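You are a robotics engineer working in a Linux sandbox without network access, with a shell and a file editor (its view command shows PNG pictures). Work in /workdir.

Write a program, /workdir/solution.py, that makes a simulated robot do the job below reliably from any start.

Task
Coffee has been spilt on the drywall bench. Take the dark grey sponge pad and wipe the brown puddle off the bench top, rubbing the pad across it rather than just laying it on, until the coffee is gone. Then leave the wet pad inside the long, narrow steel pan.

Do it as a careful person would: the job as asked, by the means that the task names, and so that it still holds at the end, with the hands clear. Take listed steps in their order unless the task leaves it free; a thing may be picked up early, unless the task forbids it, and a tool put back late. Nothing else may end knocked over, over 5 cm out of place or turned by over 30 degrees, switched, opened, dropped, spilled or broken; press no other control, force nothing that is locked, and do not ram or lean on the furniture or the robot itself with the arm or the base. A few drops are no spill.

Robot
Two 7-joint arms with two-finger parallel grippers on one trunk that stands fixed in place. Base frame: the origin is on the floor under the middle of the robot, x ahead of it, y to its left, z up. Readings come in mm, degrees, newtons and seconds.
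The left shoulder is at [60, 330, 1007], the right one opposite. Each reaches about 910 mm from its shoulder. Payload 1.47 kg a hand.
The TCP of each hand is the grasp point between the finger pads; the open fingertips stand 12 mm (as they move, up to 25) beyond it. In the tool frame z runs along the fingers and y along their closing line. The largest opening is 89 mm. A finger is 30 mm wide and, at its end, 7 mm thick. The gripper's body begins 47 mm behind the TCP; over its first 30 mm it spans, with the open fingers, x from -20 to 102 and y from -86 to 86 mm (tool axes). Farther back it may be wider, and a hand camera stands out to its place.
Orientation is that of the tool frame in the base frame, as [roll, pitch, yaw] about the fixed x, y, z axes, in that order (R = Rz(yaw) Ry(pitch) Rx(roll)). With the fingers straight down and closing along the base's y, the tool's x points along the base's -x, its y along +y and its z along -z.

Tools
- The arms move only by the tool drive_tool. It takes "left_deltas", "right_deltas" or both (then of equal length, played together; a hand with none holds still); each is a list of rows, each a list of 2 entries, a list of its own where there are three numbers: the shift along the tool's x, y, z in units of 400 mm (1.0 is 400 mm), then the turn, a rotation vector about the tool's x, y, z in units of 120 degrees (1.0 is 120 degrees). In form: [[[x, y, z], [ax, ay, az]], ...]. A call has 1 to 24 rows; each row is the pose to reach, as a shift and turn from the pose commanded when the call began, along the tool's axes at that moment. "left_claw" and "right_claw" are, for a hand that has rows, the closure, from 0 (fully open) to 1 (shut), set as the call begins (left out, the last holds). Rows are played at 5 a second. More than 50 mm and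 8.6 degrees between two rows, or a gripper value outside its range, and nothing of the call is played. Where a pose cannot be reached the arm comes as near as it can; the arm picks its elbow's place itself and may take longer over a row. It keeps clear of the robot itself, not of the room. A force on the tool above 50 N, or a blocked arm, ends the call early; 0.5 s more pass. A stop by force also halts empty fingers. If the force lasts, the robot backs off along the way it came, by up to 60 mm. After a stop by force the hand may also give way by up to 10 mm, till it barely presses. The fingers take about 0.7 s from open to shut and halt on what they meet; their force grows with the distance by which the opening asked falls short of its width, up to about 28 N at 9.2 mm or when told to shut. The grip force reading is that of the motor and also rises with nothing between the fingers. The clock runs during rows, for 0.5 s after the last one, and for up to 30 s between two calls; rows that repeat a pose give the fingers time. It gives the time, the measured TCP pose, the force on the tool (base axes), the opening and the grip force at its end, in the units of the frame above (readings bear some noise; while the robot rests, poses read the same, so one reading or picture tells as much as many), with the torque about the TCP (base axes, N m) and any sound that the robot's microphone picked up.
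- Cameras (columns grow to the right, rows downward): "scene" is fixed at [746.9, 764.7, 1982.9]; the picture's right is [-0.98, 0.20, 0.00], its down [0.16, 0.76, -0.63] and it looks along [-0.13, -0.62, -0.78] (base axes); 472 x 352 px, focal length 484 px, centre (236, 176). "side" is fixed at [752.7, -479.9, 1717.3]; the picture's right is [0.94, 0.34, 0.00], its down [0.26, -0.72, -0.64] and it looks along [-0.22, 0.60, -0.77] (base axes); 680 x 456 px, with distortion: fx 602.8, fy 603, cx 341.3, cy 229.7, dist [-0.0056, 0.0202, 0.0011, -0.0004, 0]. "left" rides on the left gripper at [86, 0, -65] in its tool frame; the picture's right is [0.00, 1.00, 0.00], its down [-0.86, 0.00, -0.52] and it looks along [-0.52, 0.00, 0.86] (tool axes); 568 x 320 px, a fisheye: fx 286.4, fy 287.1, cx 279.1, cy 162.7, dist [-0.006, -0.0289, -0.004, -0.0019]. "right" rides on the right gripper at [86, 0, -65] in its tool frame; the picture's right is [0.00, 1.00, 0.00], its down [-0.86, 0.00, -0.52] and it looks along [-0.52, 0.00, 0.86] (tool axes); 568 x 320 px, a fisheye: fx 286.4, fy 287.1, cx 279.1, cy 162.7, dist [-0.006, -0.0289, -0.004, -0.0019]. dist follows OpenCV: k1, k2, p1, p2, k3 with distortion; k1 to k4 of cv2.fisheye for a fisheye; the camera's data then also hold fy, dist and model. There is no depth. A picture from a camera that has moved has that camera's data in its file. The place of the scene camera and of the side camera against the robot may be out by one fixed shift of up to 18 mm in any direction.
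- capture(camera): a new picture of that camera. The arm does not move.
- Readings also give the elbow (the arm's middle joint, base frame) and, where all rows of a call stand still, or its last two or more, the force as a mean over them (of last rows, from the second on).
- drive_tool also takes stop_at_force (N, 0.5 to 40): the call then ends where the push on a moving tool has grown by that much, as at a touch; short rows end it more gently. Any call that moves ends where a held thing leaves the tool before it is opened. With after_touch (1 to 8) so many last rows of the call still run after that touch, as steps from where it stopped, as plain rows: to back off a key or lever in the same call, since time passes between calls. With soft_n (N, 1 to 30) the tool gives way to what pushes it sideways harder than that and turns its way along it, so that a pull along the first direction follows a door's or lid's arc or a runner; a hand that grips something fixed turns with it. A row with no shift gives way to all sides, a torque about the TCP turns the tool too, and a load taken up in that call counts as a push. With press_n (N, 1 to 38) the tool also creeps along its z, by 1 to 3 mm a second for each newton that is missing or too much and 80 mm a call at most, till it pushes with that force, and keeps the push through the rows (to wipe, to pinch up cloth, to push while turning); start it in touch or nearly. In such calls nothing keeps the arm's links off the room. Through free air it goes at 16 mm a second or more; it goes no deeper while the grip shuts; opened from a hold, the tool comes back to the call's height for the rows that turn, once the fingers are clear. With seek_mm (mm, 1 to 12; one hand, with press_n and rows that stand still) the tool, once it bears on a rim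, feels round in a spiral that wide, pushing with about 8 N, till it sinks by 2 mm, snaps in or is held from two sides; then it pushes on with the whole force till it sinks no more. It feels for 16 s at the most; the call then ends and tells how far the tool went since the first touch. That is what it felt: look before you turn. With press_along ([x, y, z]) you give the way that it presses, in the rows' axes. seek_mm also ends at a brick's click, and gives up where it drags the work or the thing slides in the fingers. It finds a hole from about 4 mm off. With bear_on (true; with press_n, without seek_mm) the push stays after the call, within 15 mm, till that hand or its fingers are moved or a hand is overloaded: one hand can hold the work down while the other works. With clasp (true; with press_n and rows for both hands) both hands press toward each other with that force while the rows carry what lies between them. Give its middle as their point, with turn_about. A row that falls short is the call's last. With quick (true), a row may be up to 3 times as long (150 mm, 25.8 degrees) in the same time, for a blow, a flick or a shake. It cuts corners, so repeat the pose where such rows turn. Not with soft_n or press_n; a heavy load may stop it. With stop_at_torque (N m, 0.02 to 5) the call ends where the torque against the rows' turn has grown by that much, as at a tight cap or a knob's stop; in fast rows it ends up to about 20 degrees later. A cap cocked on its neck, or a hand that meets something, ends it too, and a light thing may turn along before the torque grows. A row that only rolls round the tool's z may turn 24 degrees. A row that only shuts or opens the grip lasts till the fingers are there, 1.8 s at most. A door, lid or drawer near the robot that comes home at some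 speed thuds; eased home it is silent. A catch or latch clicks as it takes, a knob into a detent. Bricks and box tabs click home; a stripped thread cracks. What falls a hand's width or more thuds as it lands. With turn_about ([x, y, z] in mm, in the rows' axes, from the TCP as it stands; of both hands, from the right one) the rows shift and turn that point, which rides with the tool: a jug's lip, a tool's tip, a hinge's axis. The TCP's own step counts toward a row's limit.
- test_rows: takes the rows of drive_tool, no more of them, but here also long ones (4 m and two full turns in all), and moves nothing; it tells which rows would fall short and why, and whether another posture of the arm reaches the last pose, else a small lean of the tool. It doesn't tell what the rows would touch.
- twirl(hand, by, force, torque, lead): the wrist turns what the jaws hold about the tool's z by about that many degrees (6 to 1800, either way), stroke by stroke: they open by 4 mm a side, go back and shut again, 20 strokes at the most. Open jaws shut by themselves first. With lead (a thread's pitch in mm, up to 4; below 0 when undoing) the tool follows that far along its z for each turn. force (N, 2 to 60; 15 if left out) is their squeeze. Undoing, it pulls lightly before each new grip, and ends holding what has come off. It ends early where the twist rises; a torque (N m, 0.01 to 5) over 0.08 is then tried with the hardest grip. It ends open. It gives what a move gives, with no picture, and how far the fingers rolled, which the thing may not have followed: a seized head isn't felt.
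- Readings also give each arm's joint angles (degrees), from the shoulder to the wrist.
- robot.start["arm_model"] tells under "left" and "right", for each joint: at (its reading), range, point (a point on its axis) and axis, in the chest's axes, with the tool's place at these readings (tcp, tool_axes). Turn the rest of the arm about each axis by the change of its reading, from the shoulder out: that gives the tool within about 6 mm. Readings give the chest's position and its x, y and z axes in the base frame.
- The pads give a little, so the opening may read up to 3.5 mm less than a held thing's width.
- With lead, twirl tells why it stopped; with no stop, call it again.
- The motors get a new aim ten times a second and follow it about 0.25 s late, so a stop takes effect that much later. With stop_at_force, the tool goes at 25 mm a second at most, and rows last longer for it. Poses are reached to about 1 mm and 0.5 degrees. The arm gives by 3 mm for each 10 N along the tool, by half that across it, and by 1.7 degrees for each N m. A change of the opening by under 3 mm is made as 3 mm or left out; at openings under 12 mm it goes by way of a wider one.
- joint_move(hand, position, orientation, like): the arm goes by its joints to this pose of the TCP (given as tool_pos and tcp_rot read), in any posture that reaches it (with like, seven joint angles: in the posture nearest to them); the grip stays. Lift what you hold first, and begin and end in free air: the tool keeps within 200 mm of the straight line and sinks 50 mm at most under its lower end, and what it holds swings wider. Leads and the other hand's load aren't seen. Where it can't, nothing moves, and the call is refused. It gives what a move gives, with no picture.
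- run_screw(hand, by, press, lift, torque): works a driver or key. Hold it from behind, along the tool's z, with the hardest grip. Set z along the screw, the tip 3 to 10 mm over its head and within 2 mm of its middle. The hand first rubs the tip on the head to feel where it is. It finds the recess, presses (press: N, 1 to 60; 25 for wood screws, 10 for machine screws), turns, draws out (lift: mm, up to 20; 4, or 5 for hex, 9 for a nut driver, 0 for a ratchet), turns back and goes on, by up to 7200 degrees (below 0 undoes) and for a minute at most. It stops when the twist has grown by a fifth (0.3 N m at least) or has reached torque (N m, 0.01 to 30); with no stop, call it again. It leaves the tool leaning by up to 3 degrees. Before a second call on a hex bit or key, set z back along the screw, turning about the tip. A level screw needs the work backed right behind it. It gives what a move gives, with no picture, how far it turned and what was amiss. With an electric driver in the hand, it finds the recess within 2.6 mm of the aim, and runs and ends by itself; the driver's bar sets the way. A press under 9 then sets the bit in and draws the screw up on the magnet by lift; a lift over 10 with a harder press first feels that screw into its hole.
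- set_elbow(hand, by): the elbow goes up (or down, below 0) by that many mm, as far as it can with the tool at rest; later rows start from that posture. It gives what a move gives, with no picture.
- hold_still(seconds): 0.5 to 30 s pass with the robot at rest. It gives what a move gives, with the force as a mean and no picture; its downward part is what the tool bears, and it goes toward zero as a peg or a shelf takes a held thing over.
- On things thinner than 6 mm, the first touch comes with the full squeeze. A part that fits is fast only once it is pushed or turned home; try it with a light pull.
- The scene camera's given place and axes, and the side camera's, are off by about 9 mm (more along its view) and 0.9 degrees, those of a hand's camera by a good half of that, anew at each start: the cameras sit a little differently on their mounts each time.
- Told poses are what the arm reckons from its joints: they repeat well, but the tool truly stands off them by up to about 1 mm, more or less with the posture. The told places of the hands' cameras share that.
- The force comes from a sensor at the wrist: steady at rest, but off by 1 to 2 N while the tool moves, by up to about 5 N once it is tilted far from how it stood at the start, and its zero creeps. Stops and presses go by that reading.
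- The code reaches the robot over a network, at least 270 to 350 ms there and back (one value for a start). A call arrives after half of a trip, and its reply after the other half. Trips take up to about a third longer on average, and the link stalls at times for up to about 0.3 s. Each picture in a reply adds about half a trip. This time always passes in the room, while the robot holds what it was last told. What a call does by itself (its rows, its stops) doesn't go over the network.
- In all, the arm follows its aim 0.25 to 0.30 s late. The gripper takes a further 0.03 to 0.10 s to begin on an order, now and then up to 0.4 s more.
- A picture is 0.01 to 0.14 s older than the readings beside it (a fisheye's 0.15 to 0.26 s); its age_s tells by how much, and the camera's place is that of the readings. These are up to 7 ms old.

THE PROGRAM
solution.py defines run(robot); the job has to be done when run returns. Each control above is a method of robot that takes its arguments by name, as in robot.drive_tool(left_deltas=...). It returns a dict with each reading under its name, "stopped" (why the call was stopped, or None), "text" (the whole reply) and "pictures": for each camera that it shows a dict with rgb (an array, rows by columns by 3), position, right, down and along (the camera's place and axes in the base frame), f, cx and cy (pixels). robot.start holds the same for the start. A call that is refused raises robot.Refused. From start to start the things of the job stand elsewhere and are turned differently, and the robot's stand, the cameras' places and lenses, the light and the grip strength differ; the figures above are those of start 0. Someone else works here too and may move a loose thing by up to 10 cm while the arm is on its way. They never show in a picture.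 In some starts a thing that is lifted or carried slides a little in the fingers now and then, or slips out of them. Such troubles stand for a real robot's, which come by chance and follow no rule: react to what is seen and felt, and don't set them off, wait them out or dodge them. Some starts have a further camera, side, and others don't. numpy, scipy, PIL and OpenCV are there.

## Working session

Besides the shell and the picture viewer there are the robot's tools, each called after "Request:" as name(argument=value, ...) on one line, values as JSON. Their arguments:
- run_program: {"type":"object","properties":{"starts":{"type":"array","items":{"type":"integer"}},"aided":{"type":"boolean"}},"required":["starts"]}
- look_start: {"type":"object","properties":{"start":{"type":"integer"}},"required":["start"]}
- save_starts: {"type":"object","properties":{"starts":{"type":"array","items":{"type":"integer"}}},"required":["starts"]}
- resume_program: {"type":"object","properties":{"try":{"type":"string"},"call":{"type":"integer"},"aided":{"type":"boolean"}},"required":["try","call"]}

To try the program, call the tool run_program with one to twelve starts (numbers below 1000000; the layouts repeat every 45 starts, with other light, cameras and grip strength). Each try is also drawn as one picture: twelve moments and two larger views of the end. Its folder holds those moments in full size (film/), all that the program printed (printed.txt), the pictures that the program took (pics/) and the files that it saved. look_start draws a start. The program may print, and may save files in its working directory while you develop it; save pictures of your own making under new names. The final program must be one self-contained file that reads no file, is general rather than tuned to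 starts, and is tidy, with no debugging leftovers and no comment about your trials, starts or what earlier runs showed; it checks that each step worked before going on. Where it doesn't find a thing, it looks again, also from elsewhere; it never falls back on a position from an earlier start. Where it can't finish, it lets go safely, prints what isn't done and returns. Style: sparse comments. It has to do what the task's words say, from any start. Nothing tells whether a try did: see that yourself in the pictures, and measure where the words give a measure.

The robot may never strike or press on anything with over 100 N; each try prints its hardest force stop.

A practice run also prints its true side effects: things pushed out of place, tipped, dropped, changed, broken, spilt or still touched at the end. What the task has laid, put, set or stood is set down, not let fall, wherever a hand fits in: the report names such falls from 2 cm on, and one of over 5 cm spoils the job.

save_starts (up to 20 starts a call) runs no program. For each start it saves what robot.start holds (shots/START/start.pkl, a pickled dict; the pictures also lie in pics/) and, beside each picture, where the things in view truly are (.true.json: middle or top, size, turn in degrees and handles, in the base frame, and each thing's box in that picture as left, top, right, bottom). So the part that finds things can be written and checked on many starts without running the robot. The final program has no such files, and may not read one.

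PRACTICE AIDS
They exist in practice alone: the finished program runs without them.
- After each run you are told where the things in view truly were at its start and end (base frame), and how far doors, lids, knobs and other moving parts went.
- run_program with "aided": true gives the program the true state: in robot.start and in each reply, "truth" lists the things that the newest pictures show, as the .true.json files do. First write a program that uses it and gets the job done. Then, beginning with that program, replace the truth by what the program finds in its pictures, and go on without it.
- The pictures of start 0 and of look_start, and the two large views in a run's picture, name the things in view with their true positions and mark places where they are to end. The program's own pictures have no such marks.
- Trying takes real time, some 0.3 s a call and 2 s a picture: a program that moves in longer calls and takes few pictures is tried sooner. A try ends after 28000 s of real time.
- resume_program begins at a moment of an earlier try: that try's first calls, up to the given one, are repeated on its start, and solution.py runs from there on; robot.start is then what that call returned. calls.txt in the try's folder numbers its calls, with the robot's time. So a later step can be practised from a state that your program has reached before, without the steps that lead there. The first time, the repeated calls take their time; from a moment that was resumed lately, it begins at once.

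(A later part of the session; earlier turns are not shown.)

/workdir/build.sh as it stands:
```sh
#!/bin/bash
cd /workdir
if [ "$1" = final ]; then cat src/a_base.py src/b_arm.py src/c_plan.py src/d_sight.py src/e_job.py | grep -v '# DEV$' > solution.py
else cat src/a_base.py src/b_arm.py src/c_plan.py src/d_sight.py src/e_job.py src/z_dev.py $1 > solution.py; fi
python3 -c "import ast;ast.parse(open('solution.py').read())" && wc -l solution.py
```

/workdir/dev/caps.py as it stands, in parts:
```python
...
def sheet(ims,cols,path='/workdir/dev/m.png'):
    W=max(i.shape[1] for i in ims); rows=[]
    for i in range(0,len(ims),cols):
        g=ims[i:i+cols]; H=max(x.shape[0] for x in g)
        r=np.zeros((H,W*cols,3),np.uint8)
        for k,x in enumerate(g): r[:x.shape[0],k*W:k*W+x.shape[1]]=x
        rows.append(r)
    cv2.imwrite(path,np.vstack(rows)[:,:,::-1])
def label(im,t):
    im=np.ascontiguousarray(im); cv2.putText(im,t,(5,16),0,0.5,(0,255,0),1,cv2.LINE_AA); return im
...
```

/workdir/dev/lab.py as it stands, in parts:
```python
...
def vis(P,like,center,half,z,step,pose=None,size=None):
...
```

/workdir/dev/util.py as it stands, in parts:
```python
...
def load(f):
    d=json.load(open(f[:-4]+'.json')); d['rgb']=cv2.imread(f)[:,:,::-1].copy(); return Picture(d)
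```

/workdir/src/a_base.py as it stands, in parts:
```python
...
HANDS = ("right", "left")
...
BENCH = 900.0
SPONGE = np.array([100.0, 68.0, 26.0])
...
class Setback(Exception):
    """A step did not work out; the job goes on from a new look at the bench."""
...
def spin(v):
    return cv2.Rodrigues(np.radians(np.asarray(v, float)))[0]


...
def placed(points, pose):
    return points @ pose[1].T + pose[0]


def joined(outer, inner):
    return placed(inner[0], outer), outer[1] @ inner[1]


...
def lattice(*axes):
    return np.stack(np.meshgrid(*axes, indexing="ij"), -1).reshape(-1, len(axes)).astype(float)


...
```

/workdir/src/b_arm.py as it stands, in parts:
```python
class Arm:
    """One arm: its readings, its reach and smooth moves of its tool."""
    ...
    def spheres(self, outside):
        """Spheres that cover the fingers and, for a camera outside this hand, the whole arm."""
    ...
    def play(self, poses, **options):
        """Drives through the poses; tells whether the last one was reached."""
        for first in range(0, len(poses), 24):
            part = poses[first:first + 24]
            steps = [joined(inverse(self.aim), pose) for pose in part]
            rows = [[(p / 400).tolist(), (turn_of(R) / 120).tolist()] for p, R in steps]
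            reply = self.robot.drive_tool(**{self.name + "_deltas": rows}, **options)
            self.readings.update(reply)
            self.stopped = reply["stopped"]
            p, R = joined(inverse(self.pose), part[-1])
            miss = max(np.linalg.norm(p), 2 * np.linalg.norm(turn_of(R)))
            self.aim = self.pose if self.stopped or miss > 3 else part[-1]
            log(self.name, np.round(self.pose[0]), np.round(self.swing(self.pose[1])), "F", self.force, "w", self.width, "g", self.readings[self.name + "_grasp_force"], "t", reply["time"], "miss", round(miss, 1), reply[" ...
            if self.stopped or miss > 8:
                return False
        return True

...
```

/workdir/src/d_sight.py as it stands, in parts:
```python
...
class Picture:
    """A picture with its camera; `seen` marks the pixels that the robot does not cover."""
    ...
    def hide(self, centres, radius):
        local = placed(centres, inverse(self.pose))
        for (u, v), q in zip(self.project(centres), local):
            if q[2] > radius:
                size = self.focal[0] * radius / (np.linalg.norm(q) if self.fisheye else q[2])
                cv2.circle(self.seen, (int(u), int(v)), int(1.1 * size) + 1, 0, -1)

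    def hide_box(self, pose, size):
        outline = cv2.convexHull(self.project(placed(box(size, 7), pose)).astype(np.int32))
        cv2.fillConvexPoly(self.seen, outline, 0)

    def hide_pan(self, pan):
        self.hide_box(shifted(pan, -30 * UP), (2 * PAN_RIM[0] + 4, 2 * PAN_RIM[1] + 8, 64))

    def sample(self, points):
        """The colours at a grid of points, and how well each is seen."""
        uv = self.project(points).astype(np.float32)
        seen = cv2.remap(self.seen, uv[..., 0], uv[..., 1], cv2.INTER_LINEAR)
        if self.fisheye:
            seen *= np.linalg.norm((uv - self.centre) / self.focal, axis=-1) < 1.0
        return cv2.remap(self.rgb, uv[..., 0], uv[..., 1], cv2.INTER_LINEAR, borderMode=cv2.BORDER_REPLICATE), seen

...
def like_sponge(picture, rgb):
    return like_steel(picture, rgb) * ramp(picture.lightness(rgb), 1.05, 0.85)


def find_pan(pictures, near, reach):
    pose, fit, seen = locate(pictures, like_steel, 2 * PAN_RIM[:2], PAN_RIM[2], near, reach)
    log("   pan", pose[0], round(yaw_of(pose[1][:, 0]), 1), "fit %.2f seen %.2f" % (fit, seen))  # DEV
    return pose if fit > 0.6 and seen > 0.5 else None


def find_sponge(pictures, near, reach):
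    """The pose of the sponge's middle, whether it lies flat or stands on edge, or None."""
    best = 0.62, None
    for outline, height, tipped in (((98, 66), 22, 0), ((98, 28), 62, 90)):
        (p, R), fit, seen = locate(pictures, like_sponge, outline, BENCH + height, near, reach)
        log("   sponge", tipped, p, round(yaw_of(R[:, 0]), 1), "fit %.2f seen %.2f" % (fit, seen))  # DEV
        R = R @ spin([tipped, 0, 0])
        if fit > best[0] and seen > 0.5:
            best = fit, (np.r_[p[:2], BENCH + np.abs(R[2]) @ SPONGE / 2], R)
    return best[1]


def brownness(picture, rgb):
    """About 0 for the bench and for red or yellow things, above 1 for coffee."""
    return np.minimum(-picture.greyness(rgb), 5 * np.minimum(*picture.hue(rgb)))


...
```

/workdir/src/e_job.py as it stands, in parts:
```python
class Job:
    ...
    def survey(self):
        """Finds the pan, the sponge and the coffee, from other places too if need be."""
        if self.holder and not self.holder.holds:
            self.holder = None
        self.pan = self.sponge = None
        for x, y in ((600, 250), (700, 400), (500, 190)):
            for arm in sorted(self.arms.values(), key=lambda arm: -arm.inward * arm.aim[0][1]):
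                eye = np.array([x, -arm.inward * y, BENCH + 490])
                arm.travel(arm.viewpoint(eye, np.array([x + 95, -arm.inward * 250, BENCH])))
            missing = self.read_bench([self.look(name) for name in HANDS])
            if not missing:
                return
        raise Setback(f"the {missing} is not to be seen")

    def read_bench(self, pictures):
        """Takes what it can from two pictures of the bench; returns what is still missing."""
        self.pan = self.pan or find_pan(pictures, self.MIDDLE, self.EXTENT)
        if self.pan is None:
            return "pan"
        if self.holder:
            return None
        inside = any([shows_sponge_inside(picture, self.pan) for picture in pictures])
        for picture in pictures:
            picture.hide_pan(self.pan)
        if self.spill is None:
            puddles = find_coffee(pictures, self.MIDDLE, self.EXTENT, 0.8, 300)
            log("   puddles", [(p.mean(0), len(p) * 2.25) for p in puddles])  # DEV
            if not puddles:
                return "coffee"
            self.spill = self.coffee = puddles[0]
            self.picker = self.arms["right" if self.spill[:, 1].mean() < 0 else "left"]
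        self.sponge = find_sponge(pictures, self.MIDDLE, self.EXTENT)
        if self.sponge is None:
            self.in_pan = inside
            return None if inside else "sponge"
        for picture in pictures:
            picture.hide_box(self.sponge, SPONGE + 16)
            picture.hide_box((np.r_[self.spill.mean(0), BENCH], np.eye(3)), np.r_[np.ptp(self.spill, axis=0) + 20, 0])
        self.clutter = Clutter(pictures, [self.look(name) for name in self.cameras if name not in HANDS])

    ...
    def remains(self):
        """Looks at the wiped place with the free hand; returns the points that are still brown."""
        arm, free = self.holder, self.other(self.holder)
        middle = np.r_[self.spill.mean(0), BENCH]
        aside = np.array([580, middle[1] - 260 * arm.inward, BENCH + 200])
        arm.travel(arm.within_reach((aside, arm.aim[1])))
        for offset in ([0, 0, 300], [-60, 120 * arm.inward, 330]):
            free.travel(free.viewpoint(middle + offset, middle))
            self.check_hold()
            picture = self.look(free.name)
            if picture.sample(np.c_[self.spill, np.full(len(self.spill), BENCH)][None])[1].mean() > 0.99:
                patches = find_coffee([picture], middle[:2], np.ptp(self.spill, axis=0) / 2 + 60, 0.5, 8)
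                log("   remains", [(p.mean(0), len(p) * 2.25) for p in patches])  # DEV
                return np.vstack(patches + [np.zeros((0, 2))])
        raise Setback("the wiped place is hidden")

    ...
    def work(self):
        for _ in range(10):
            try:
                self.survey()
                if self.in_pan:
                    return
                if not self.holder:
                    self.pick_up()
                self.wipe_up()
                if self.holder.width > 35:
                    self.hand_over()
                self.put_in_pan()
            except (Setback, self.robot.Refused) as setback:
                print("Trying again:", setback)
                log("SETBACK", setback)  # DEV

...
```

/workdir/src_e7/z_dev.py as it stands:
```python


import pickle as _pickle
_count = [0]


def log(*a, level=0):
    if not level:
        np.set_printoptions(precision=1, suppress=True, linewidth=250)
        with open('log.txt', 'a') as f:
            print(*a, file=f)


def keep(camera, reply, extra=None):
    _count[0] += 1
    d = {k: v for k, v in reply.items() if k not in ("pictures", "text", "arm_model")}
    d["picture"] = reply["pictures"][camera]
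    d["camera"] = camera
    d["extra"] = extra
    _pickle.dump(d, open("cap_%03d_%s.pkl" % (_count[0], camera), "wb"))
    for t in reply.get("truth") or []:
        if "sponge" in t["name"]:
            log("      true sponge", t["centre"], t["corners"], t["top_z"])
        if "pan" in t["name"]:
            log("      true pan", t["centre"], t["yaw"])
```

```bash
cd /workdir && cat runs/013_start45/log.txt | cut -c1-260
```

```text
      TRUE sponge [766.0, -100.0, 913.0] 87.6 pan [757.0, 119.0, 939.0] 153.0
   mount [ 4.  -5.9  0.9  0.1 -0.1 -0.5] -0.4681957957379203
      TRUE sponge [766.0, -100.0, 913.0] 87.6 pan [757.0, 119.0, 939.0] 153.0
   mount [ 2.3  2.3  8.2  0.1  0.2 -0. ] -0.5253356919053065
      TRUE sponge [766.0, -100.0, 913.0] 87.6 pan [757.0, 119.0, 939.0] 153.0
      TRUE sponge [766.0, -100.0, 913.0] 87.6 pan [757.0, 119.0, 939.0] 153.0
left [ 537.  237. 1282.] [ -4. -35. -34.] F [ 0.1 -0.2  0.5] w 88.8 g 0.1 t 5.9 miss 0.4  
left [ 580.  256. 1284.] [ -5. -42.  -9.] F [ 0.2  0.2 -0.2] w 88.8 g 0.1 t 7.7 miss 0.4  
right [ 545. -246. 1281.] [  4. -35.  34.] F [ 0.1 -0.2 -0.1] w 88.8 g 0.0 t 13.4 miss 0.7  
right [ 580. -256. 1284.] [  5. -41.   9.] F [-0.2 -0.1  0. ] w 88.8 g 0.1 t 15.2 miss 0.4  
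   look 5 right survey
      TRUE sponge [766.0, -100.0, 913.0] 87.6 pan [757.0, 119.0, 939.0] 153.0
   look 6 left survey
      TRUE sponge [766.0, -100.0, 913.0] 87.6 pan [757.0, 119.0, 939.0] 153.0
   pan [757.8 118.  978. ] 153.5 fit 0.87 seen 1.00
   inside score 0.017112695
   inside score 0.016735964
   puddles [(array([ 602.2, -151.2]), 5364.0)]
   sponge 0 [ 765.5 -100.7  922. ] 87.5 fit 0.83 seen 1.00
   sponge 90 [ 768.4 -112.7  962. ] 87.5 fit 0.38 seen 1.00
   look 7 scene survey.read_bench
      TRUE sponge [766.0, -100.0, 913.0] 87.6 pan [757.0, 119.0, 939.0] 153.0
   look 8 side survey.read_bench
      TRUE sponge [766.0, -100.0, 913.0] 87.6 pan [757.0, 119.0, 939.0] 153.0
pick right room grasp
left [ 614.  230. 1266.] [-21. -50.  -2.] F [-0.3  0.7 -0.2] w 88.8 g 0.1 t 20.6 miss 0.6  
right [ 744. -127. 1014.] [11. -7. 87.] F [ 0.3  0.  -0.7] w 88.8 g 0.0 t 25.4 miss 0.6  
   look 9 right grasp.follow_sponge.check_pan
      TRUE sponge [766.0, -100.0, 913.0] 87.6 pan [757.0, 119.0, 939.0] 153.0
   look 10 left grasp.follow_sponge.check_pan
      TRUE sponge [766.0, -100.0, 913.0] 87.6 pan [757.0, 119.0, 939.0] 153.0
   pan [757.8 118.  978. ] 153.5 fit 0.86 seen 1.00
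   sponge 0 [765.6 -98.7 922. ] 87.5 fit 0.90 seen 1.00
   sponge 90 [749.8 -89.3 962. ] 88.0 fit 0.46 seen 1.00
right [ 763. -118.  956.] [11. -7. 87.] F [ 0.4  0.3 -0.1] w 88.8 g 0.1 t 28.5 miss 0.8  
   look 11 right grasp.follow_sponge.check_pan
      TRUE sponge [766.0, -100.0, 913.0] 87.6 pan [757.0, 119.0, 939.0] 153.0
   look 12 left grasp.follow_sponge.check_pan
      TRUE sponge [766.0, -100.0, 913.0] 87.6 pan [757.0, 119.0, 939.0] 153.0
   pan [757.8 118.  978. ] 153.5 fit 0.87 seen 1.00
   sponge 0 [766.6 -98.7 922. ] 87.5 fit 0.90 seen 1.00
   sponge 90 [759.8 -63.4 962. ] 87.5 fit 0.39 seen 0.77
right [ 764. -119.  934.] [11. -7. 87.] F [ 0.6 -0.2  0.1] w 88.8 g 0.1 t 31.6 miss 0.6  
right [ 764. -119.  936.] [12. -7. 87.] F [-0.3 -0.5  2.2] w 51.6 g 4.7 t 33.5 miss 2.7  
   look 13 right pick_up.grasp
      TRUE sponge [768.0, -99.0, 913.0] 87.3 pan [757.0, 119.0, 939.0] 153.0
right [ 747. -124. 1004.] [11. -7. 87.] F [ 0.5  0.3 -0.1] w 51.3 g 3.5 t 36.0 miss 0.6  
left [ 614.  230. 1266.] [-21. -50.  -2.] F [0.1 0.3 0.1] w 88.8 g 0.0 t 37.5 miss 0.6  
right [ 584. -107.  991.] [ -7. -12.  -3.] F [ 0.5 -0.4 -0.2] w 51.3 g 3.1 t 42.5 miss 0.7  
   look 14 right wipe_up.wipe.check_pan
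      TRUE sponge [604.0, -113.0, 963.0] 176.3 pan [757.0, 119.0, 939.0] 153.0
   look 15 left wipe_up.wipe.check_pan
      TRUE sponge [604.0, -112.0, 964.0] 176.3 pan [757.0, 119.0, 939.0] 153.0
   pan [757.8 118.  978. ] 153.5 fit 0.87 seen 1.00
right [ 584. -107.  948.] [ -7. -12.  -3.] F [ 0.2 -0.4  0.2] w 51.3 g 3.3 t 45.0 miss 0.4  
right [ 585. -106.  934.] [ -7. -12.  -3.] F [-0.3 -0.4  4.4] w 52.1 g 4.9 t 46.6 miss 3.1  ["right joints allow a turn about the tool's z of: [180.0, -210.0]"]
right [ 582. -212.  930.] [ -6. -12.  -3.] F [-0.8 -1.4  4.6] w 52.1 g 5.0 t 52.2 miss 1.9  
right [ 604. -214.  931.] [ -6. -12.  -3.] F [ 1.9 -1.5  4. ] w 52.1 g 4.9 t 57.8 miss 1.8  
right [ 552. -220.  931.] [ -6. -12.  -3.] F [0.5 2.5 4.3] w 52.1 g 5.3 t 63.5 miss 2.2  
right [ 579. -221.  931.] [ -6. -12.  -3.] F [0.8 2.4 3.7] w 52.1 g 4.9 t 69.2 miss 1.9  
right [ 583. -151.  931.] [ -7. -12.  -3.] F [ 0.3 -3.6  5.1] w 52.1 g 5.0 t 71.2 miss 3.9  ["right joints allow a turn about the tool's z of: [190.0, -200.0]"]
right [ 582. -147.  954.] [ -6. -12.  -3.] F [ 0.   0.1 -0.7] w 51.3 g 3.3 t 72.6 miss 4.9  ["right joints allow a turn about the tool's z of: [190.0, -200.0]"]
right [ 580. -412. 1101.] [ -6. -12.  -3.] F [ 0.8  0.  -0.2] w 51.3 g 2.9 t 76.2 miss 0.8  
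left [ 572. -124. 1100.] [-21. -23. -42.] F [-0.3  0.1 -0.2] w 88.8 g 0.1 t 79.8 miss 0.4  
   look 16 left wipe_up.remains
      TRUE sponge [600.0, -416.0, 1072.0] 176.3 pan [757.0, 119.0, 939.0] 153.0
   remains []
left [ 601.  152. 1262.] [-45.  -0.  -0.] F [ 0.3  0.  -0.7] w 88.8 g 0.0 t 83.7 miss 1.1  
right [ 548.  -26. 1119.] [ 38. -13.  -6.] F [ 0.3 -0.4 -0.8] w 51.3 g 3.3 t 87.5 miss 0.8  
left [ 602.  152. 1261.] [-45.   0.   0.] F [ 0.2  0.  -0.6] w 69.9 g 0.0 t 89.3 miss 0.7  
left [ 602.   67. 1177.] [-45.  -0.  -0.] F [ 0.1  0.3 -0.2] w 69.9 g 0.1 t 90.9 miss 0.8  
left [ 602.   13. 1123.] [-45.  -0.  -0.] F [ 0.2  0.1 -0.6] w 69.9 g 0.1 t 94.7 miss 0.6  
left [ 602.   13. 1123.] [-45.  -0.  -0.] F [ 0.5  0.3 -0.5] w 20.0 g 3.8 t 96.8 miss 0.2  
right [ 548.  -26. 1120.] [ 38. -13.  -5.] F [ 0.3 -0.1 -0.1] w 82.1 g 0.1 t 98.8 miss 0.7  
right [ 534.  -69. 1173.] [ 38. -13.  -5.] F [0.7 0.4 0. ] w 82.1 g 0.0 t 100.6 miss 0.5  
right [ 606. -192. 1288.] [ 41. -50.  -5.] F [ 0.2  0.2 -0.2] w 82.1 g 0.1 t 103.1 miss 0.8  
left [ 644.  154. 1118.] [ -4.   0. 141.] F [0.  0.2 0.1] w 19.7 g 4.1 t 108.7 miss 0.7  
left [ 647.  166. 1117.] [  0.   0. 153.] F [ 0.4  0.  -0.6] w 19.7 g 4.1 t 110.1 miss 0.4  
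left [ 681.  157. 1057.] [  0.   0. 153.] F [ 0.3 -0.4 -0.5] w 19.7 g 3.8 t 113.7 miss 0.4  
   look 17 right put_in_pan.check_pan
      TRUE sponge [710.0, 142.0, 1019.0] 155.2 pan [757.0, 119.0, 939.0] 153.0
   look 18 left put_in_pan.check_pan
      TRUE sponge [710.0, 142.0, 1019.0] 155.2 pan [757.0, 119.0, 939.0] 153.0
   pan [756.9 118.5 978. ] 153.5 fit 0.89 seen 0.83
down [680.8 156.4 971. ]
left [681. 157. 971.] [  0.   0. 153.] F [-0.2  0.1  1.5] w 20.0 g 4.3 t 119.7 miss 10.4 stopped in row 10 (left hand): the force on the tool changed by as much as was asked; the commanded pose now lies on the row's line, as far along as the tool got ["left jo
   look 19 right put_in_pan.check_pan
      TRUE sponge [711.0, 142.0, 937.0] 155.3 pan [757.0, 119.0, 939.0] 153.0
   look 20 left put_in_pan.check_pan
      TRUE sponge [711.0, 142.0, 937.0] 155.2 pan [757.0, 119.0, 939.0] 153.0
   pan [756.9 118.5 978. ] 153.5 fit 0.89 seen 0.62
left [681. 157. 971.] [  0.   0. 153.] F [ 0.3 -0.3 -0.3] w 35.9 g 0.0 t 122.7 miss 0.9  
left [ 681.  156. 1056.] [  0.   0. 153.] F [ 0.4  0.3 -0.7] w 35.9 g 0.0 t 125.1 miss 1.1  
left [ 593.  241. 1254.] [ -4. -35.  16.] F [ 0.3 -0.1 -0.1] w 35.9 g 0.2 t 130.7 miss 0.9  
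left [ 579.  256. 1283.] [ -5. -42.  -9.] F [ 0.3 -0.3 -0.4] w 35.9 g 0.0 t 132.6 miss 1.3  
right [ 579. -257. 1285.] [  4. -42.   9.] F [ 0.2 -0.3  0. ] w 82.1 g 0.0 t 135.2 miss 1.0  
   look 21 right survey
      TRUE sponge [710.0, 140.0, 938.0] 155.0 pan [757.0, 119.0, 939.0] 153.0
   look 22 left survey
      TRUE sponge [710.0, 140.0, 938.0] 155.0 pan [757.0, 119.0, 939.0] 153.0
   pan [758.8 117.5 978. ] 153.5 fit 0.87 seen 1.00
   inside score 0.054875568
   inside score 0.06906332
   sponge 0 [ 874.  -368.8  922. ] 92.5 fit 0.37 seen 1.00
   sponge 90 [ 835.3 -362.2  962. ] 91.5 fit 0.35 seen 1.00
```

```bash
cd /workdir && head -150 runs/013_start47/log.txt | cut -c1-260
```

```text
      TRUE sponge [816.0, -100.0, 913.0] 87.6 pan [781.0, 184.0, 939.0] 103.0
   mount [-1.6  5.9 -8.9 -0.   0.   0.2] -0.5221749039433186
      TRUE sponge [816.0, -100.0, 913.0] 87.6 pan [781.0, 184.0, 939.0] 103.0
   mount [ 6.2 -0.8  9.6  0.1  0.4  0.4] -0.4844660096807223
      TRUE sponge [816.0, -100.0, 913.0] 87.6 pan [781.0, 184.0, 939.0] 103.0
      TRUE sponge [816.0, -100.0, 913.0] 87.6 pan [781.0, 184.0, 939.0] 103.0
left [ 539.  234. 1281.] [ -4. -35. -34.] F [0.1 0.  0.2] w 88.7 g 0.1 t 5.9 miss 0.5  
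left [ 580.  256. 1284.] [ -5. -42.  -9.] F [-0.2  0.   0.3] w 88.7 g 0.1 t 7.8 miss 0.5  
right [ 547. -241. 1276.] [  4. -35.  34.] F [ 0.   0.1 -0.3] w 88.7 g 0.2 t 13.4 miss 0.7  
right [ 580. -256. 1284.] [  5. -42.   9.] F [ 0.2  0.1 -0.3] w 88.7 g 0.0 t 15.3 miss 0.8  
   look 5 right survey
      TRUE sponge [816.0, -100.0, 913.0] 87.6 pan [781.0, 184.0, 939.0] 103.0
   look 6 left survey
      TRUE sponge [816.0, -100.0, 913.0] 87.6 pan [781.0, 184.0, 939.0] 103.0
   pan [777.3 179.2 978. ] 102.5 fit 0.77 seen 1.00
   inside score 0.023359865
   inside score 0.015701314
   puddles [(array([ 650.4, -151.2]), 5361.75)]
   sponge 0 [ 811.4 -104.2  922. ] 87.5 fit 0.74 seen 1.00
   sponge 90 [477.2 121.6 962. ] 90.0 fit 0.58 seen 0.87
   look 7 scene survey.read_bench
      TRUE sponge [816.0, -100.0, 913.0] 87.6 pan [781.0, 184.0, 939.0] 103.0
   look 8 side survey.read_bench
      TRUE sponge [816.0, -100.0, 913.0] 87.6 pan [781.0, 184.0, 939.0] 103.0
pick right room pull
left [ 620.  245. 1263.] [-14. -53.  -5.] F [-0.1  0.2  0.3] w 88.7 g 0.2 t 20.7 miss 0.5  
right [ 772. -116. 1003.] [  9. -30.  17.] F [ 0.1  0.3 -0.1] w 88.7 g 0.0 t 24.3 miss 0.6  
   look 9 right draw_nearer.follow_sponge.check_pan
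      TRUE sponge [816.0, -100.0, 913.0] 87.6 pan [781.0, 184.0, 939.0] 103.0
   look 10 left draw_nearer.follow_sponge.check_pan
      TRUE sponge [816.0, -100.0, 913.0] 87.6 pan [781.0, 184.0, 939.0] 103.0
   pan [781.2 184.3 978. ] 102.0 fit 0.87 seen 1.00
   sponge 0 [ 815.5 -100.4  922. ] 87.5 fit 0.90 seen 1.00
   sponge 90 [801.9 -99.1 962. ] 87.5 fit 0.46 seen 1.00
right [ 772. -116. 1003.] [  9. -30.  17.] F [-0.1  0.1  0.1] w 35.9 g 0.0 t 27.8 miss 0.6  
right [ 857. -106.  965.] [ -1. -36.  -2.] F [-0.1  0.2 -0.6] w 35.9 g 0.0 t 30.2 miss 1.0  
right [ 857. -106.  936.] [ -1. -36.  -2.] F [0.4 0.4 0.2] w 35.9 g 0.1 t 32.3 miss 0.7  
right [ 794. -103.  935.] [ -1. -36.  -2.] F [-0.2  0.9  0. ] w 35.9 g 0.1 t 34.7 miss 0.9  
right [ 794. -104.  986.] [ -1. -36.  -2.] F [-0.2  0.4 -0.3] w 35.9 g 0.0 t 36.2 miss 0.3  
right [ 707. -110. 1003.] [ 10. -29.  19.] F [ 0.   0.7 -0.6] w 35.9 g 0.0 t 38.4 miss 0.5  
right [ 707. -110. 1003.] [ 10. -29.  19.] F [ 0.1  0.8 -0.3] w 88.7 g 0.2 t 40.5 miss 0.5  
   look 11 right draw_nearer.follow_sponge.check_pan
      TRUE sponge [749.0, -96.0, 913.0] 87.6 pan [781.0, 184.0, 939.0] 103.0
   look 12 left draw_nearer.follow_sponge.check_pan
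      TRUE sponge [749.0, -96.0, 913.0] 87.6 pan [781.0, 184.0, 939.0] 103.0
   pan [782.  185.5 978. ] 102.5 fit 0.87 seen 1.00
   sponge 0 [747.6 -97.  922. ] 88.0 fit 0.90 seen 1.00
   sponge 90 [757.7 -94.4 962. ] 88.0 fit 0.46 seen 1.00
pick right room grasp
left [ 620.  246. 1263.] [-14. -53.  -4.] F [-0.3  0.1  0.5] w 88.7 g 0.0 t 43.5 miss 0.5  
right [ 728. -123. 1013.] [12. -3. 88.] F [-0.3  0.3 -0.6] w 88.7 g 0.0 t 48.7 miss 1.1  
   look 13 right grasp.follow_sponge.check_pan
      TRUE sponge [749.0, -96.0, 913.0] 87.6 pan [781.0, 184.0, 939.0] 103.0
   look 14 left grasp.follow_sponge.check_pan
      TRUE sponge [749.0, -96.0, 913.0] 87.6 pan [781.0, 184.0, 939.0] 103.0
   pan [782.  185.5 978. ] 102.5 fit 0.89 seen 1.00
   sponge 0 [747.6 -97.  922. ] 88.0 fit 0.91 seen 1.00
   sponge 90 [731.9 -88.5 962. ] 88.0 fit 0.46 seen 1.00
right [ 746. -116.  954.] [12. -3. 88.] F [-0.1  0.6 -0.2] w 88.7 g 0.1 t 52.0 miss 1.0  
   look 15 right grasp.follow_sponge.check_pan
      TRUE sponge [749.0, -96.0, 913.0] 87.6 pan [781.0, 184.0, 939.0] 103.0
   look 16 left grasp.follow_sponge.check_pan
      TRUE sponge [749.0, -96.0, 913.0] 87.6 pan [781.0, 184.0, 939.0] 103.0
   pan [782.  185.5 978. ] 102.5 fit 0.89 seen 1.00
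   sponge 0 [748.7 -96.  922. ] 88.0 fit 0.91 seen 1.00
   sponge 90 [753.9 -88.2 962. ] 87.5 fit 0.40 seen 1.00
right [ 747. -116.  932.] [12. -3. 88.] F [-0.1  0.9 -0.3] w 88.7 g 0.1 t 56.0 miss 0.3  
right [ 748. -116.  934.] [12. -4. 88.] F [-0.4  0.2  2.4] w 50.7 g 5.0 t 58.1 miss 2.4  
   look 17 right pick_up.grasp
      TRUE sponge [750.0, -96.0, 913.0] 87.6 pan [781.0, 184.0, 939.0] 103.0
right [ 732. -121. 1002.] [12. -3. 88.] F [-0.4  1.   0.3] w 50.4 g 3.7 t 60.6 miss 0.6  
left [ 620.  245. 1263.] [-14. -53.  -5.] F [0.  0.2 0.3] w 88.7 g 0.1 t 62.1 miss 0.4  
right [ 605. -182.  991.] [ 13.  -0. 103.] F [-1.   0.5  0.2] w 50.4 g 3.3 t 64.7 miss 1.2  
   look 18 right wipe_up.wipe.check_pan
      TRUE sponge [602.0, -161.0, 964.0] 102.6 pan [781.0, 184.0, 939.0] 103.0
   look 19 left wipe_up.wipe.check_pan
      TRUE sponge [602.0, -161.0, 964.0] 102.6 pan [781.0, 184.0, 939.0] 103.0
   pan [782.  185.5 978. ] 102.5 fit 0.89 seen 1.00
right [ 606. -182.  945.] [ 12.  -0. 103.] F [-0.2  0.9  0. ] w 50.4 g 4.1 t 67.2 miss 0.5  
right [ 606. -181.  933.] [ 13.  -1. 103.] F [-0.7  0.8  4.3] w 50.7 g 5.4 t 68.9 miss 3.3  ["right joints allow a turn about the tool's z of: [300.0, -80.0]"]
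right [ 697. -159.  929.] [ 12.   0. 103.] F [-3.9 -0.1  5. ] w 50.7 g 5.9 t 74.5 miss 2.1  
right [ 651. -147.  929.] [ 12.   0. 103.] F [-3.9 -0.1  5.2] w 51.1 g 5.5 t 80.2 miss 2.4  
right [ 624. -199.  929.] [ 12.   0. 103.] F [-3.5 -0.1  4.3] w 50.7 g 5.8 t 85.8 miss 2.2  
right [ 581. -187.  929.] [ 12.   0. 103.] F [-2.2 -1.1  4. ] w 50.7 g 5.5 t 91.5 miss 1.8  
right [ 653. -170.  930.] [ 12.  -0. 103.] F [1.9 0.7 3.5] w 50.7 g 5.4 t 96.2 miss 0.8  
right [ 651. -170.  951.] [ 12.   0. 103.] F [-0.2  0.5 -0.6] w 50.4 g 3.9 t 97.6 miss 3.9  ["right joints allow a turn about the tool's z of: [290.0, -80.0]"]
right [ 580. -412. 1100.] [ 12.   0. 103.] F [-0.4  0.7 -0.3] w 50.4 g 3.8 t 101.1 miss 1.1  
left [ 619. -126. 1100.] [-20. -24. -39.] F [ 0.1 -0.3 -0.1] w 88.7 g 0.1 t 104.7 miss 0.5  
   look 20 left wipe_up.remains
      TRUE sponge [577.0, -391.0, 1074.0] 102.3 pan [781.0, 184.0, 939.0] 103.0
   remains []
left [ 602.  151. 1261.] [-45.  -0.   0.] F [ 0.2  0.1 -0.4] w 88.7 g 0.0 t 108.5 miss 0.7  
right [ 549.  -26. 1117.] [ 41. -13.  -5.] F [-1.   0.9  0. ] w 50.4 g 3.6 t 113.4 miss 0.7  
left [ 602.  151. 1261.] [-45.  -0.  -0.] F [ 0.  -0.1 -0.5] w 69.9 g 0.0 t 115.2 miss 0.8  
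left [ 603.   67. 1177.] [-45.  -0.  -0.] F [-0.1 -0.1 -0.4] w 69.9 g 0.1 t 116.9 miss 0.9  
left [ 602.   13. 1123.] [-45.  -0.  -0.] F [ 0.4  0.2 -0.6] w 69.9 g 0.0 t 121.0 miss 0.4  
left [ 602.   14. 1123.] [-45.  -0.   0.] F [ 0.6  0.3 -0.4] w 16.7 g 7.8 t 123.7 miss 0.3  
right [ 549.  -27. 1117.] [ 41. -13.  -5.] F [-1.   0.9 -0.1] w 82.5 g 0.1 t 125.8 miss 0.8  
right [ 534.  -72. 1168.] [ 41. -13.  -5.] F [-0.6  1.1 -0.3] w 82.5 g 0.1 t 127.7 miss 0.7  
right [ 608. -188. 1292.] [ 44. -52.  -7.] F [-0.6  0.6 -0.6] w 82.5 g 0.0 t 130.6 miss 0.9  
left [ 708.  280. 1118.] [  2.  -8. 103.] F [ 0.1 -0.4 -0.1] w 18.8 g 5.1 t 135.6 miss 0.5  
left [ 740.  278. 1058.] [  2.  -8. 102.] F [ 0.3 -0.2  0.2] w 18.8 g 4.7 t 139.2 miss 0.5  
   look 21 right put_in_pan.check_pan
      TRUE sponge [751.0, 246.0, 1021.0] 102.9 pan [781.0, 184.0, 939.0] 103.0
   look 22 left put_in_pan.check_pan
      TRUE sponge [751.0, 246.0, 1021.0] 102.9 pan [781.0, 184.0, 939.0] 103.0
   pan [777.3 179.2 978. ] 102.0 fit 0.87 seen 0.85
down [751.6 280.  972.2]
left [752. 281. 970.] [  2.  -8. 102.] F [0.1 0.3 2.1] w 18.8 g 4.8 t 145.3 miss 7.9 stopped in row 10 (left hand): the force on the tool changed by as much as was asked; the commanded pose now lies on the row's line, as far along as the tool got ["left joints
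   look 23 right put_in_pan.check_pan
      TRUE sponge [764.0, 249.0, 937.0] 103.2 pan [781.0, 184.0, 939.0] 103.0
   look 24 left put_in_pan.check_pan
      TRUE sponge [764.0, 249.0, 937.0] 103.2 pan [781.0, 184.0, 939.0] 103.0
   pan [777.3 179.2 978. ] 102.0 fit 0.88 seen 0.58
left [752. 280. 970.] [  2.  -8. 102.] F [ 0.4 -0.4  0.1] w 35.9 g 0.1 t 148.5 miss 0.6  
left [ 740.  276. 1057.] [  2.  -8. 102.] F [ 0.5 -0.2 -0.5] w 35.9 g 0.1 t 150.9 miss 1.9  
right [ 580. -257. 1285.] [  5. -42.   9.] F [-0.8  0.  -0.4] w 82.5 g 0.0 t 153.8 miss 1.6  
left [ 580.  254. 1284.] [ -5. -42.  -9.] F [ 0.2 -0.1  0.1] w 35.9 g 0.0 t 159.0 miss 1.7  
   look 25 right survey
      TRUE sponge [765.0, 249.0, 938.0] 103.5 pan [781.0, 184.0, 939.0] 103.0
   look 26 left survey
      TRUE sponge [765.0, 249.0, 938.0] 103.5 pan [781.0, 184.0, 939.0] 103.0
   pan [777.1 180.2 978. ] 102.5 fit 0.78 seen 1.00
   inside score 0.036014948
   inside score 0.06528447
   sponge 0 [ 452.2 -104.   922. ] 90.0 fit 0.39 seen 0.98
   sponge 90 [477.  168.7 962. ] 90.0 fit 0.69 seen 1.00
   look 27 scene survey.read_bench
      TRUE sponge [765.0, 249.0, 938.0] 103.5 pan [781.0, 184.0, 939.0] 103.0
   look 28 side survey.read_bench
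      TRUE sponge [765.0, 249.0, 938.0] 103.5 pan [781.0, 184.0, 939.0] 103.0
pick right room_by_pan grasp
left [ 612.  448. 1297.] [-24. -49.  33.] F [ 0.2 -0.4  0.2] w 35.9 g 0.1 t 165.3 miss 2.4  
right [ 580. -257. 1285.] [  5. -41.   9.] F [0.  0.3 0.1] w 88.7 g 0.0 t 167.2 miss 1.6  
right [ 475.  167. 1049.] [-0.  0. 90.] F [-0.8  0.3 -0.2] w 88.7 g 0.0 t 171.8 miss 1.7  
   look 29 right grasp.follow_sponge.check_pan
      TRUE sponge [765.0, 249.0, 938.0] 103.5 pan [781.0, 184.0, 939.0] 103.0
   look 30 left grasp.follow_sponge.check_pan
      TRUE sponge [765.0, 249.0, 938.0] 103.5 pan [781.0, 184.0, 939.0] 103.0
   pan [781.2 188.5 978. ] 102.5 fit 0.88 seen 0.99
   sponge 0 [443.4 211.9 922. ] 90.0 fit 0.36 seen 0.76
   sponge 90 [460.4 208.2 962. ] 90.0 fit 0.41 seen 0.85
SETBACK the sponge is not where it was
right [ 580. -257. 1284.] [  4. -41.   9.] F [-0.2  0.6 -0.2] w 88.7 g 0.1 t 178.1 miss 1.2  
left [ 580.  254. 1284.] [ -5. -41.  -9.] F [-0.1  0.   0.7] w 35.9 g 0.0 t 180.9 miss 1.8  
   look 31 right survey
      TRUE sponge [765.0, 249.0, 938.0] 103.5 pan [781.0, 184.0, 939.0] 103.0
   look 32 left survey
      TRUE sponge [765.0, 249.0, 938.0] 103.5 pan [781.0, 184.0, 939.0] 103.0
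   pan [777.3 179.2 978. ] 102.5 fit 0.78 seen 1.00
```

```bash
cd /workdir && grep -rhi "reach" runs/00*/log.txt runs/00*/printed.txt runs/010*/log.txt 2>/dev/null | cut -c1-400 | head -8; python3 - <<'E'
exec(open('dev/lab.py').read())
ims=[]
for d,ns in (('runs/013_start47',(5,6,9,11,20,21,22,25,26,29)),('runs/013_start45',(5,6,16,17,21,22))):
    for n in ns:
        c=pickle.load(open(glob.glob(f'{d}/cap_{n:03d}_*')[0],'rb'))
        ims.append(label(c['picture']['rgb'][:,:,:3].copy(),f"{d[-2:]} {n} {c['camera']} {c['extra']}"))
sheet(ims,3)
E
```

```text
   TEXT ['right hand out of reach, approached as far as the arm can: row 10 (row 10: the arm is stretched; short by 13.0 mm and 0.0 degrees)']
   TEXT ['right hand out of reach, approached as far as the arm can: row 1 (row 1: the arm is stretched; short by 23.0 mm and 0.0 degrees)']
   TEXT ['right hand out of reach, approached as far as the arm can: row 10 (row 10: the arm is stretched; short by 5.0 mm and 7.0 degrees)']
   TEXT ['right hand out of reach, approached as far as the arm can: row 1 (row 1: the arm is stretched; short by 17.0 mm and 7.0 degrees)']
   TEXT ['right hand out of reach, approached as far as the arm can: row 3 (row 3: the arm is stretched; short by 8.0 mm and 7.0 degrees)']
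40 every row is in reach
32 every row is in reach
24 every row is in reach
```

View /workdir/dev/m.png

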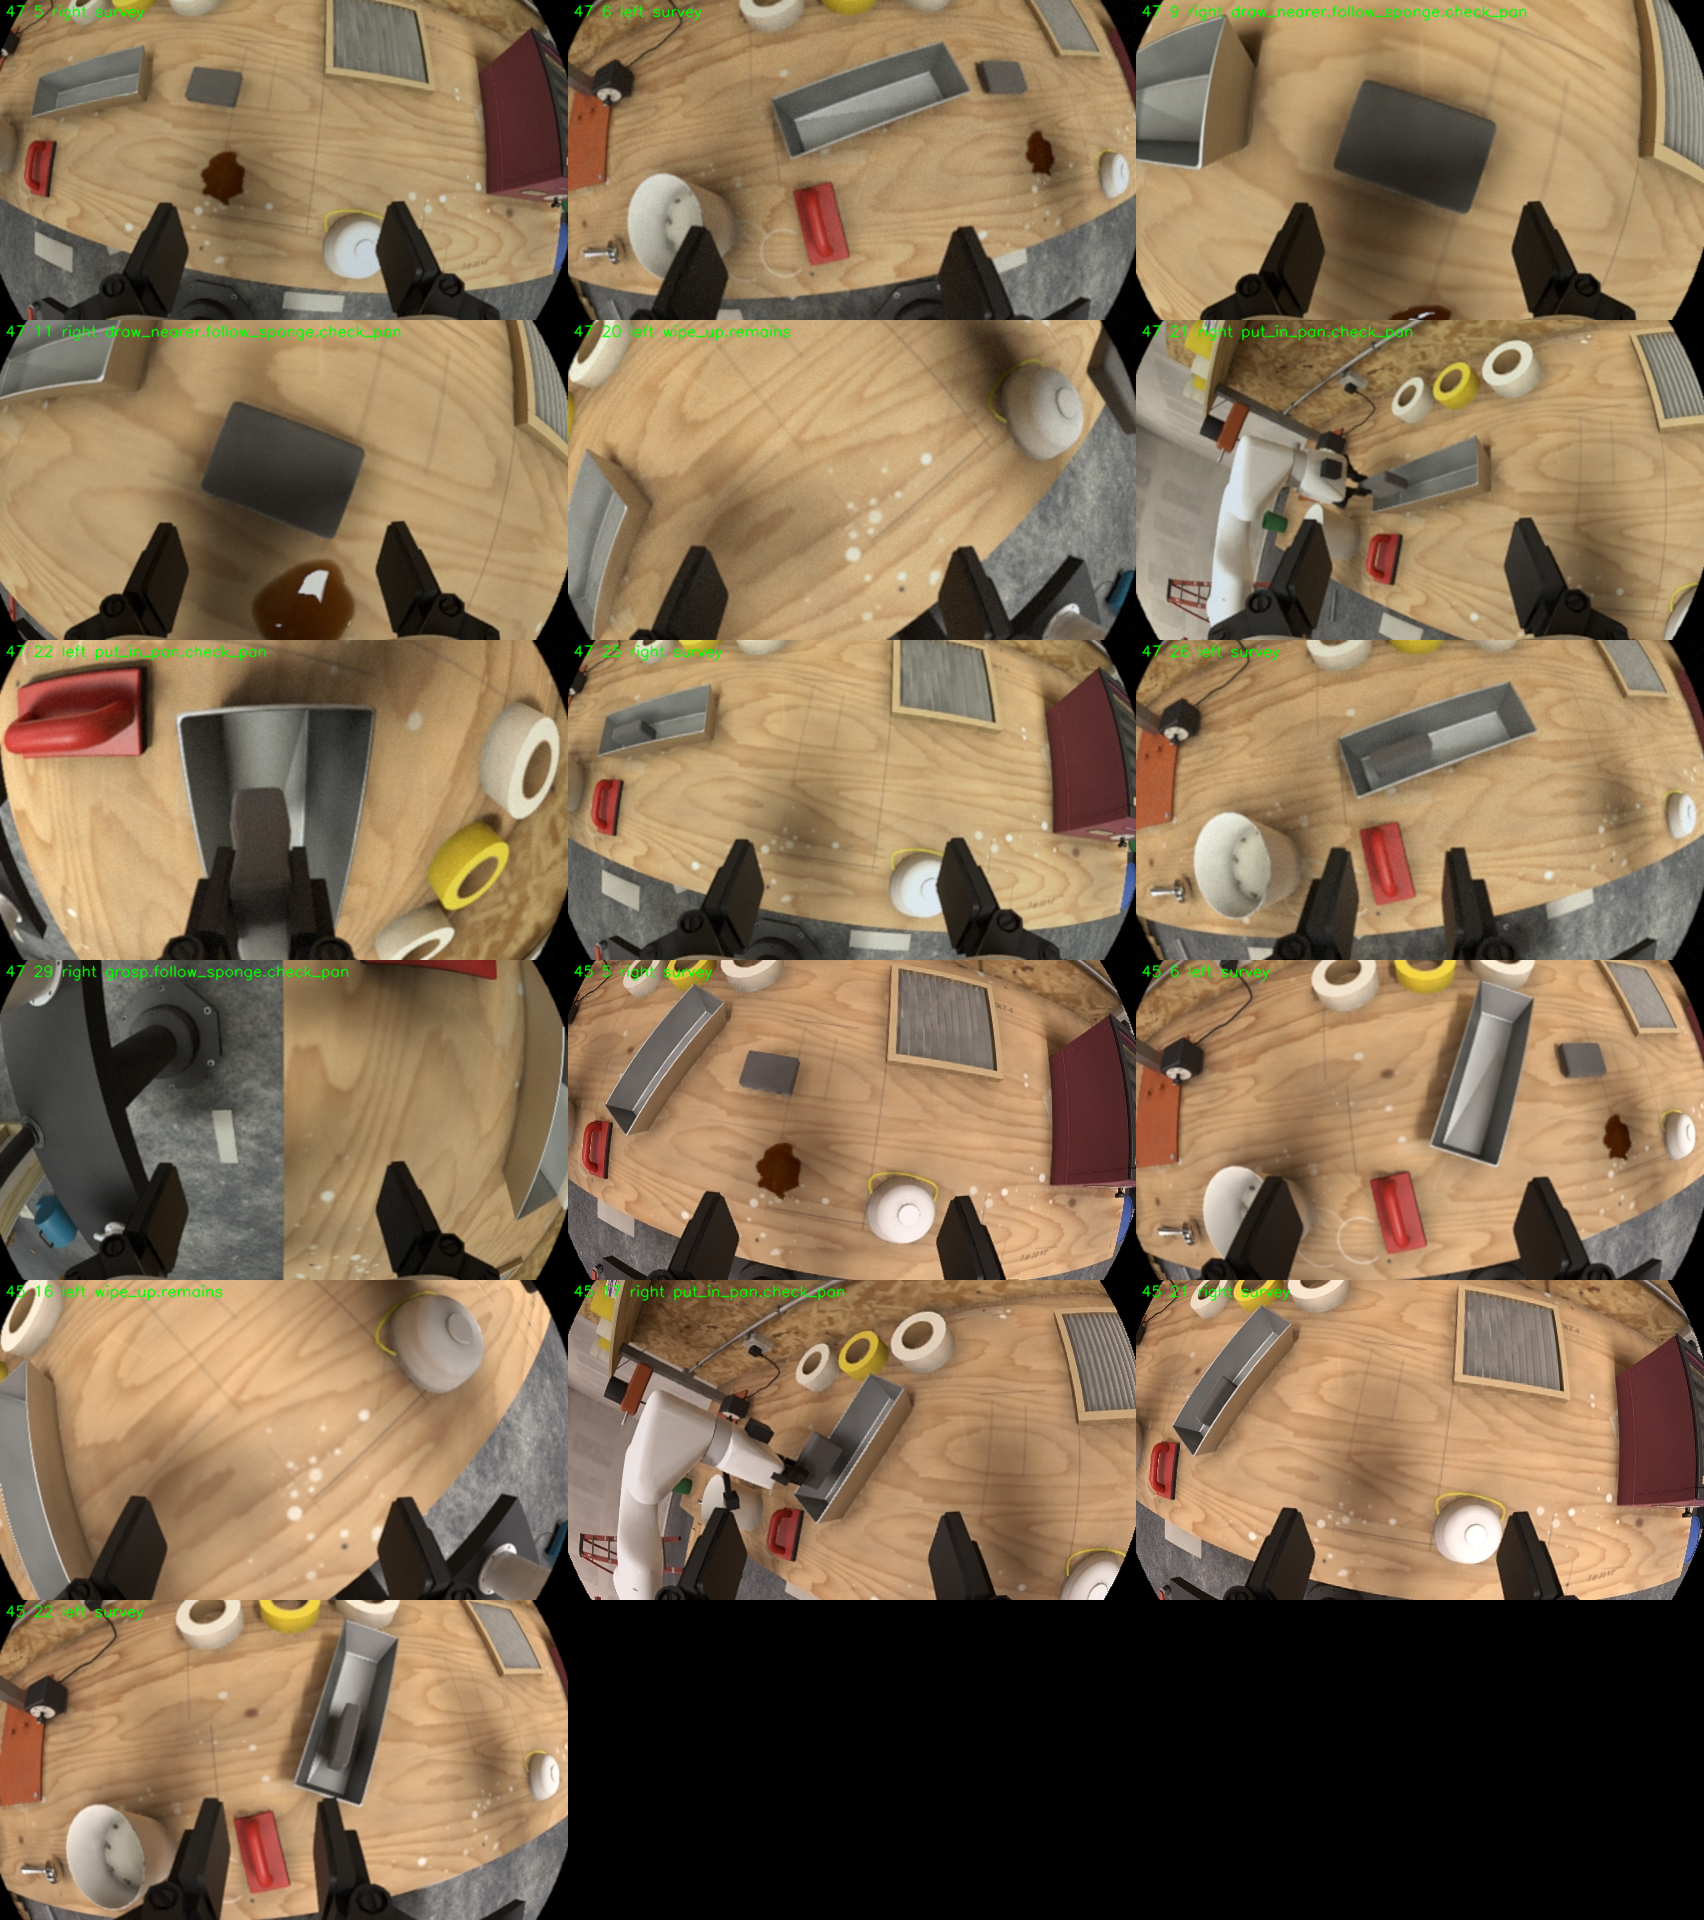

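```bash
cd /workdir && python3 - <<'E'
def sub(path,a,b):
    s=open(path).read(); assert s.count(a)==1,(path,a); open(path,'w').write(s.replace(a,b))
J='src/e_job.py'; B='src/b_arm.py'; D='src/d_sight.py'
sub(B,'self.aim = self.pose if self.stopped or miss > 3 else part[-1]','self.aim = self.pose if self.stopped or miss > 8 or "out of reach" in reply["text"] else part[-1]')
sub(B,'"" if miss < 3 else [l for l in reply["text"].split("\\n") if not l.startswith(("time", "left_", "right_", "chest"))]','[l for l in reply["text"].split("\\n") if not l.startswith(("time", "left_", "right_", "chest", "left joints", "right joints", "stopped in"))] or ""')
sub(D,'''def find_sponge(pictures, near, reach):''','''def runs_on(pictures, pose):
    """Whether the dark grey goes on past both ends of this sponge, as the floor beside the bench does."""
    ends = placed(lattice([-66, 66], np.arange(-8, 9, 2), [0]), pose).reshape(2, -1, 3)
    samples = [(picture, *picture.sample(ends)) for picture in pictures]
    grey = sum((like_sponge(picture, rgb) * seen).sum(1) for picture, rgb, seen in samples)
    return (grey >= 0.6 * sum(seen.sum(1) for _, _, seen in samples)).all()


def find_sponge(pictures, near, reach):''')
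sub(D,'''        R = R @ spin([tipped, 0, 0])
        if fit > best[0] and seen > 0.5:
''','''        if fit > best[0] and seen > 0.5 and not runs_on(pictures, (p, R)):
            R = R @ spin([tipped, 0, 0])
''')
sub(J,"self.sponge = find_sponge(pictures, self.MIDDLE, self.EXTENT)","self.sponge = None if inside and self.clean else find_sponge(pictures, self.MIDDLE, self.EXTENT)")
sub(J,"aside = np.array([580, middle[1] - 260 * arm.inward, BENCH + 200])","aside = middle + [60, -260 * arm.inward, 200]")
sub(J,'''            if not missing:
                return
        raise Setback(f"the {missing} is not to be seen")
''','''            if not missing:
                return True
        print(f"The {missing} is nowhere to be seen.")
        return False
''')
sub(J,'''                self.survey()
                if self.in_pan:
                    return
''','''                if not self.survey() or self.in_pan:
                    return
''')
E
cat >> dev/lab.py <<'E'
def cap(d,n): return pickle.load(open(glob.glob(f'/workdir/runs/{d}/cap_{n:03d}_*')[0],'rb'))
def jpic(c):
    st=c['state']; h=c['camera']; P=Picture(c['picture'],st['cameras'][h][0]); P.wood=st['cameras'][h][1]
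    r=dict(c); r['chest position']=[0,0,1007.1]
    for n in HANDS:
        a=Arm(None,n,r)
        for pts,rad in a.spheres(n!=h): P.hide(pts,rad)
        if st['holder']==n: P.hide_box(joined(a.pose,st['held']),SPONGE+12)
    return P
def jpair(a,b): return [jpic(a),jpic(b)]
E
python3 - <<'E'
exec(open('/workdir/dev/lab.py').read())
P=[jpic(cap('013_start47',n)) for n in (25,26)]
pan=find_pan(P,(720,0),(260,480))
for p in P: p.hide_pan(pan)
print(find_sponge(P,(720,0),(260,480)))
ims=[]
for d,ns in (('013_start47',(5,20,25)),('013_start45',(5,16,21))):
    mid=cap(d,ns[1])['state']['spill'].mean(0)
    for n in ns:
        p=jpic(cap(d,n)); ims.append(label(vis(p,lambda P,rgb:np.clip(brownness(P,cv2.GaussianBlur(rgb,(0,0),1.5)),0,1),mid,(130,130),BENCH,1),f'{d} {n}'))
sheet(ims,3)
E
```

```text
   pan [777.1 180.2 978. ] 102.5 fit 0.78 seen 1.00
   sponge 0 [ 452.2 -104.   922. ] 90.0 fit 0.39 seen 0.98
   sponge 90 [477.  168.7 962. ] 90.0 fit 0.69 seen 1.00
None
```

View /workdir/dev/m.png

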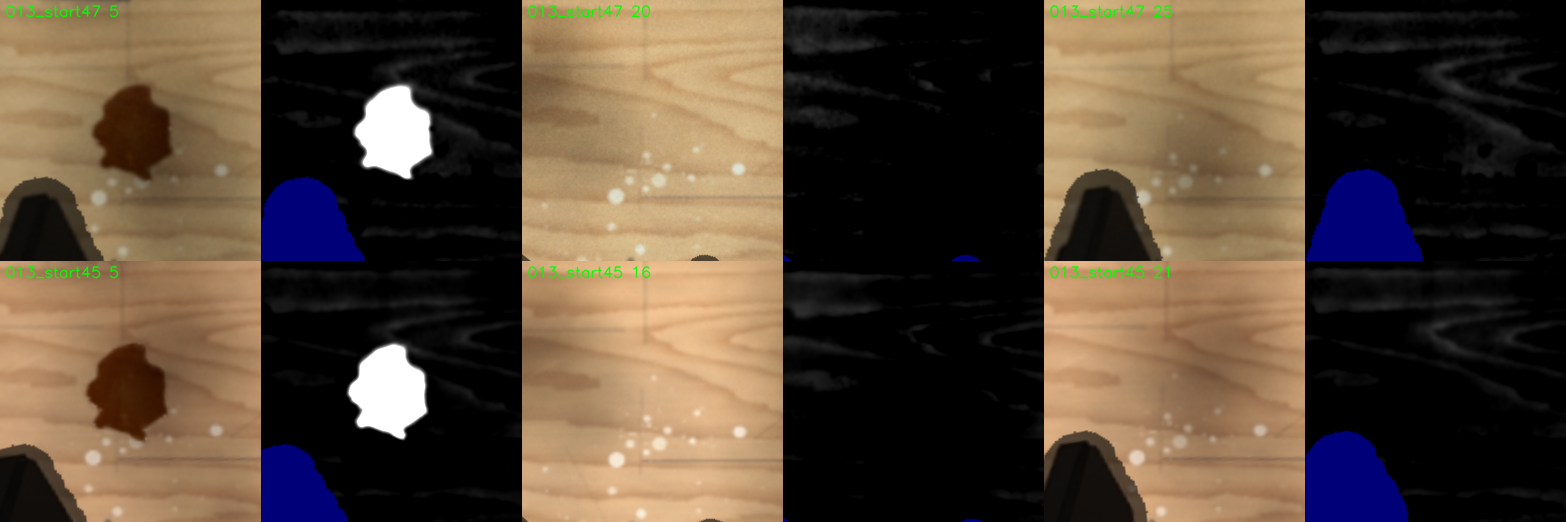

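```bash
cd /workdir && ./build.sh && df -h /workdir | tail -1
```

```text
975 solution.py
/dev/vda        252G  2.5G   79G   4% /
```

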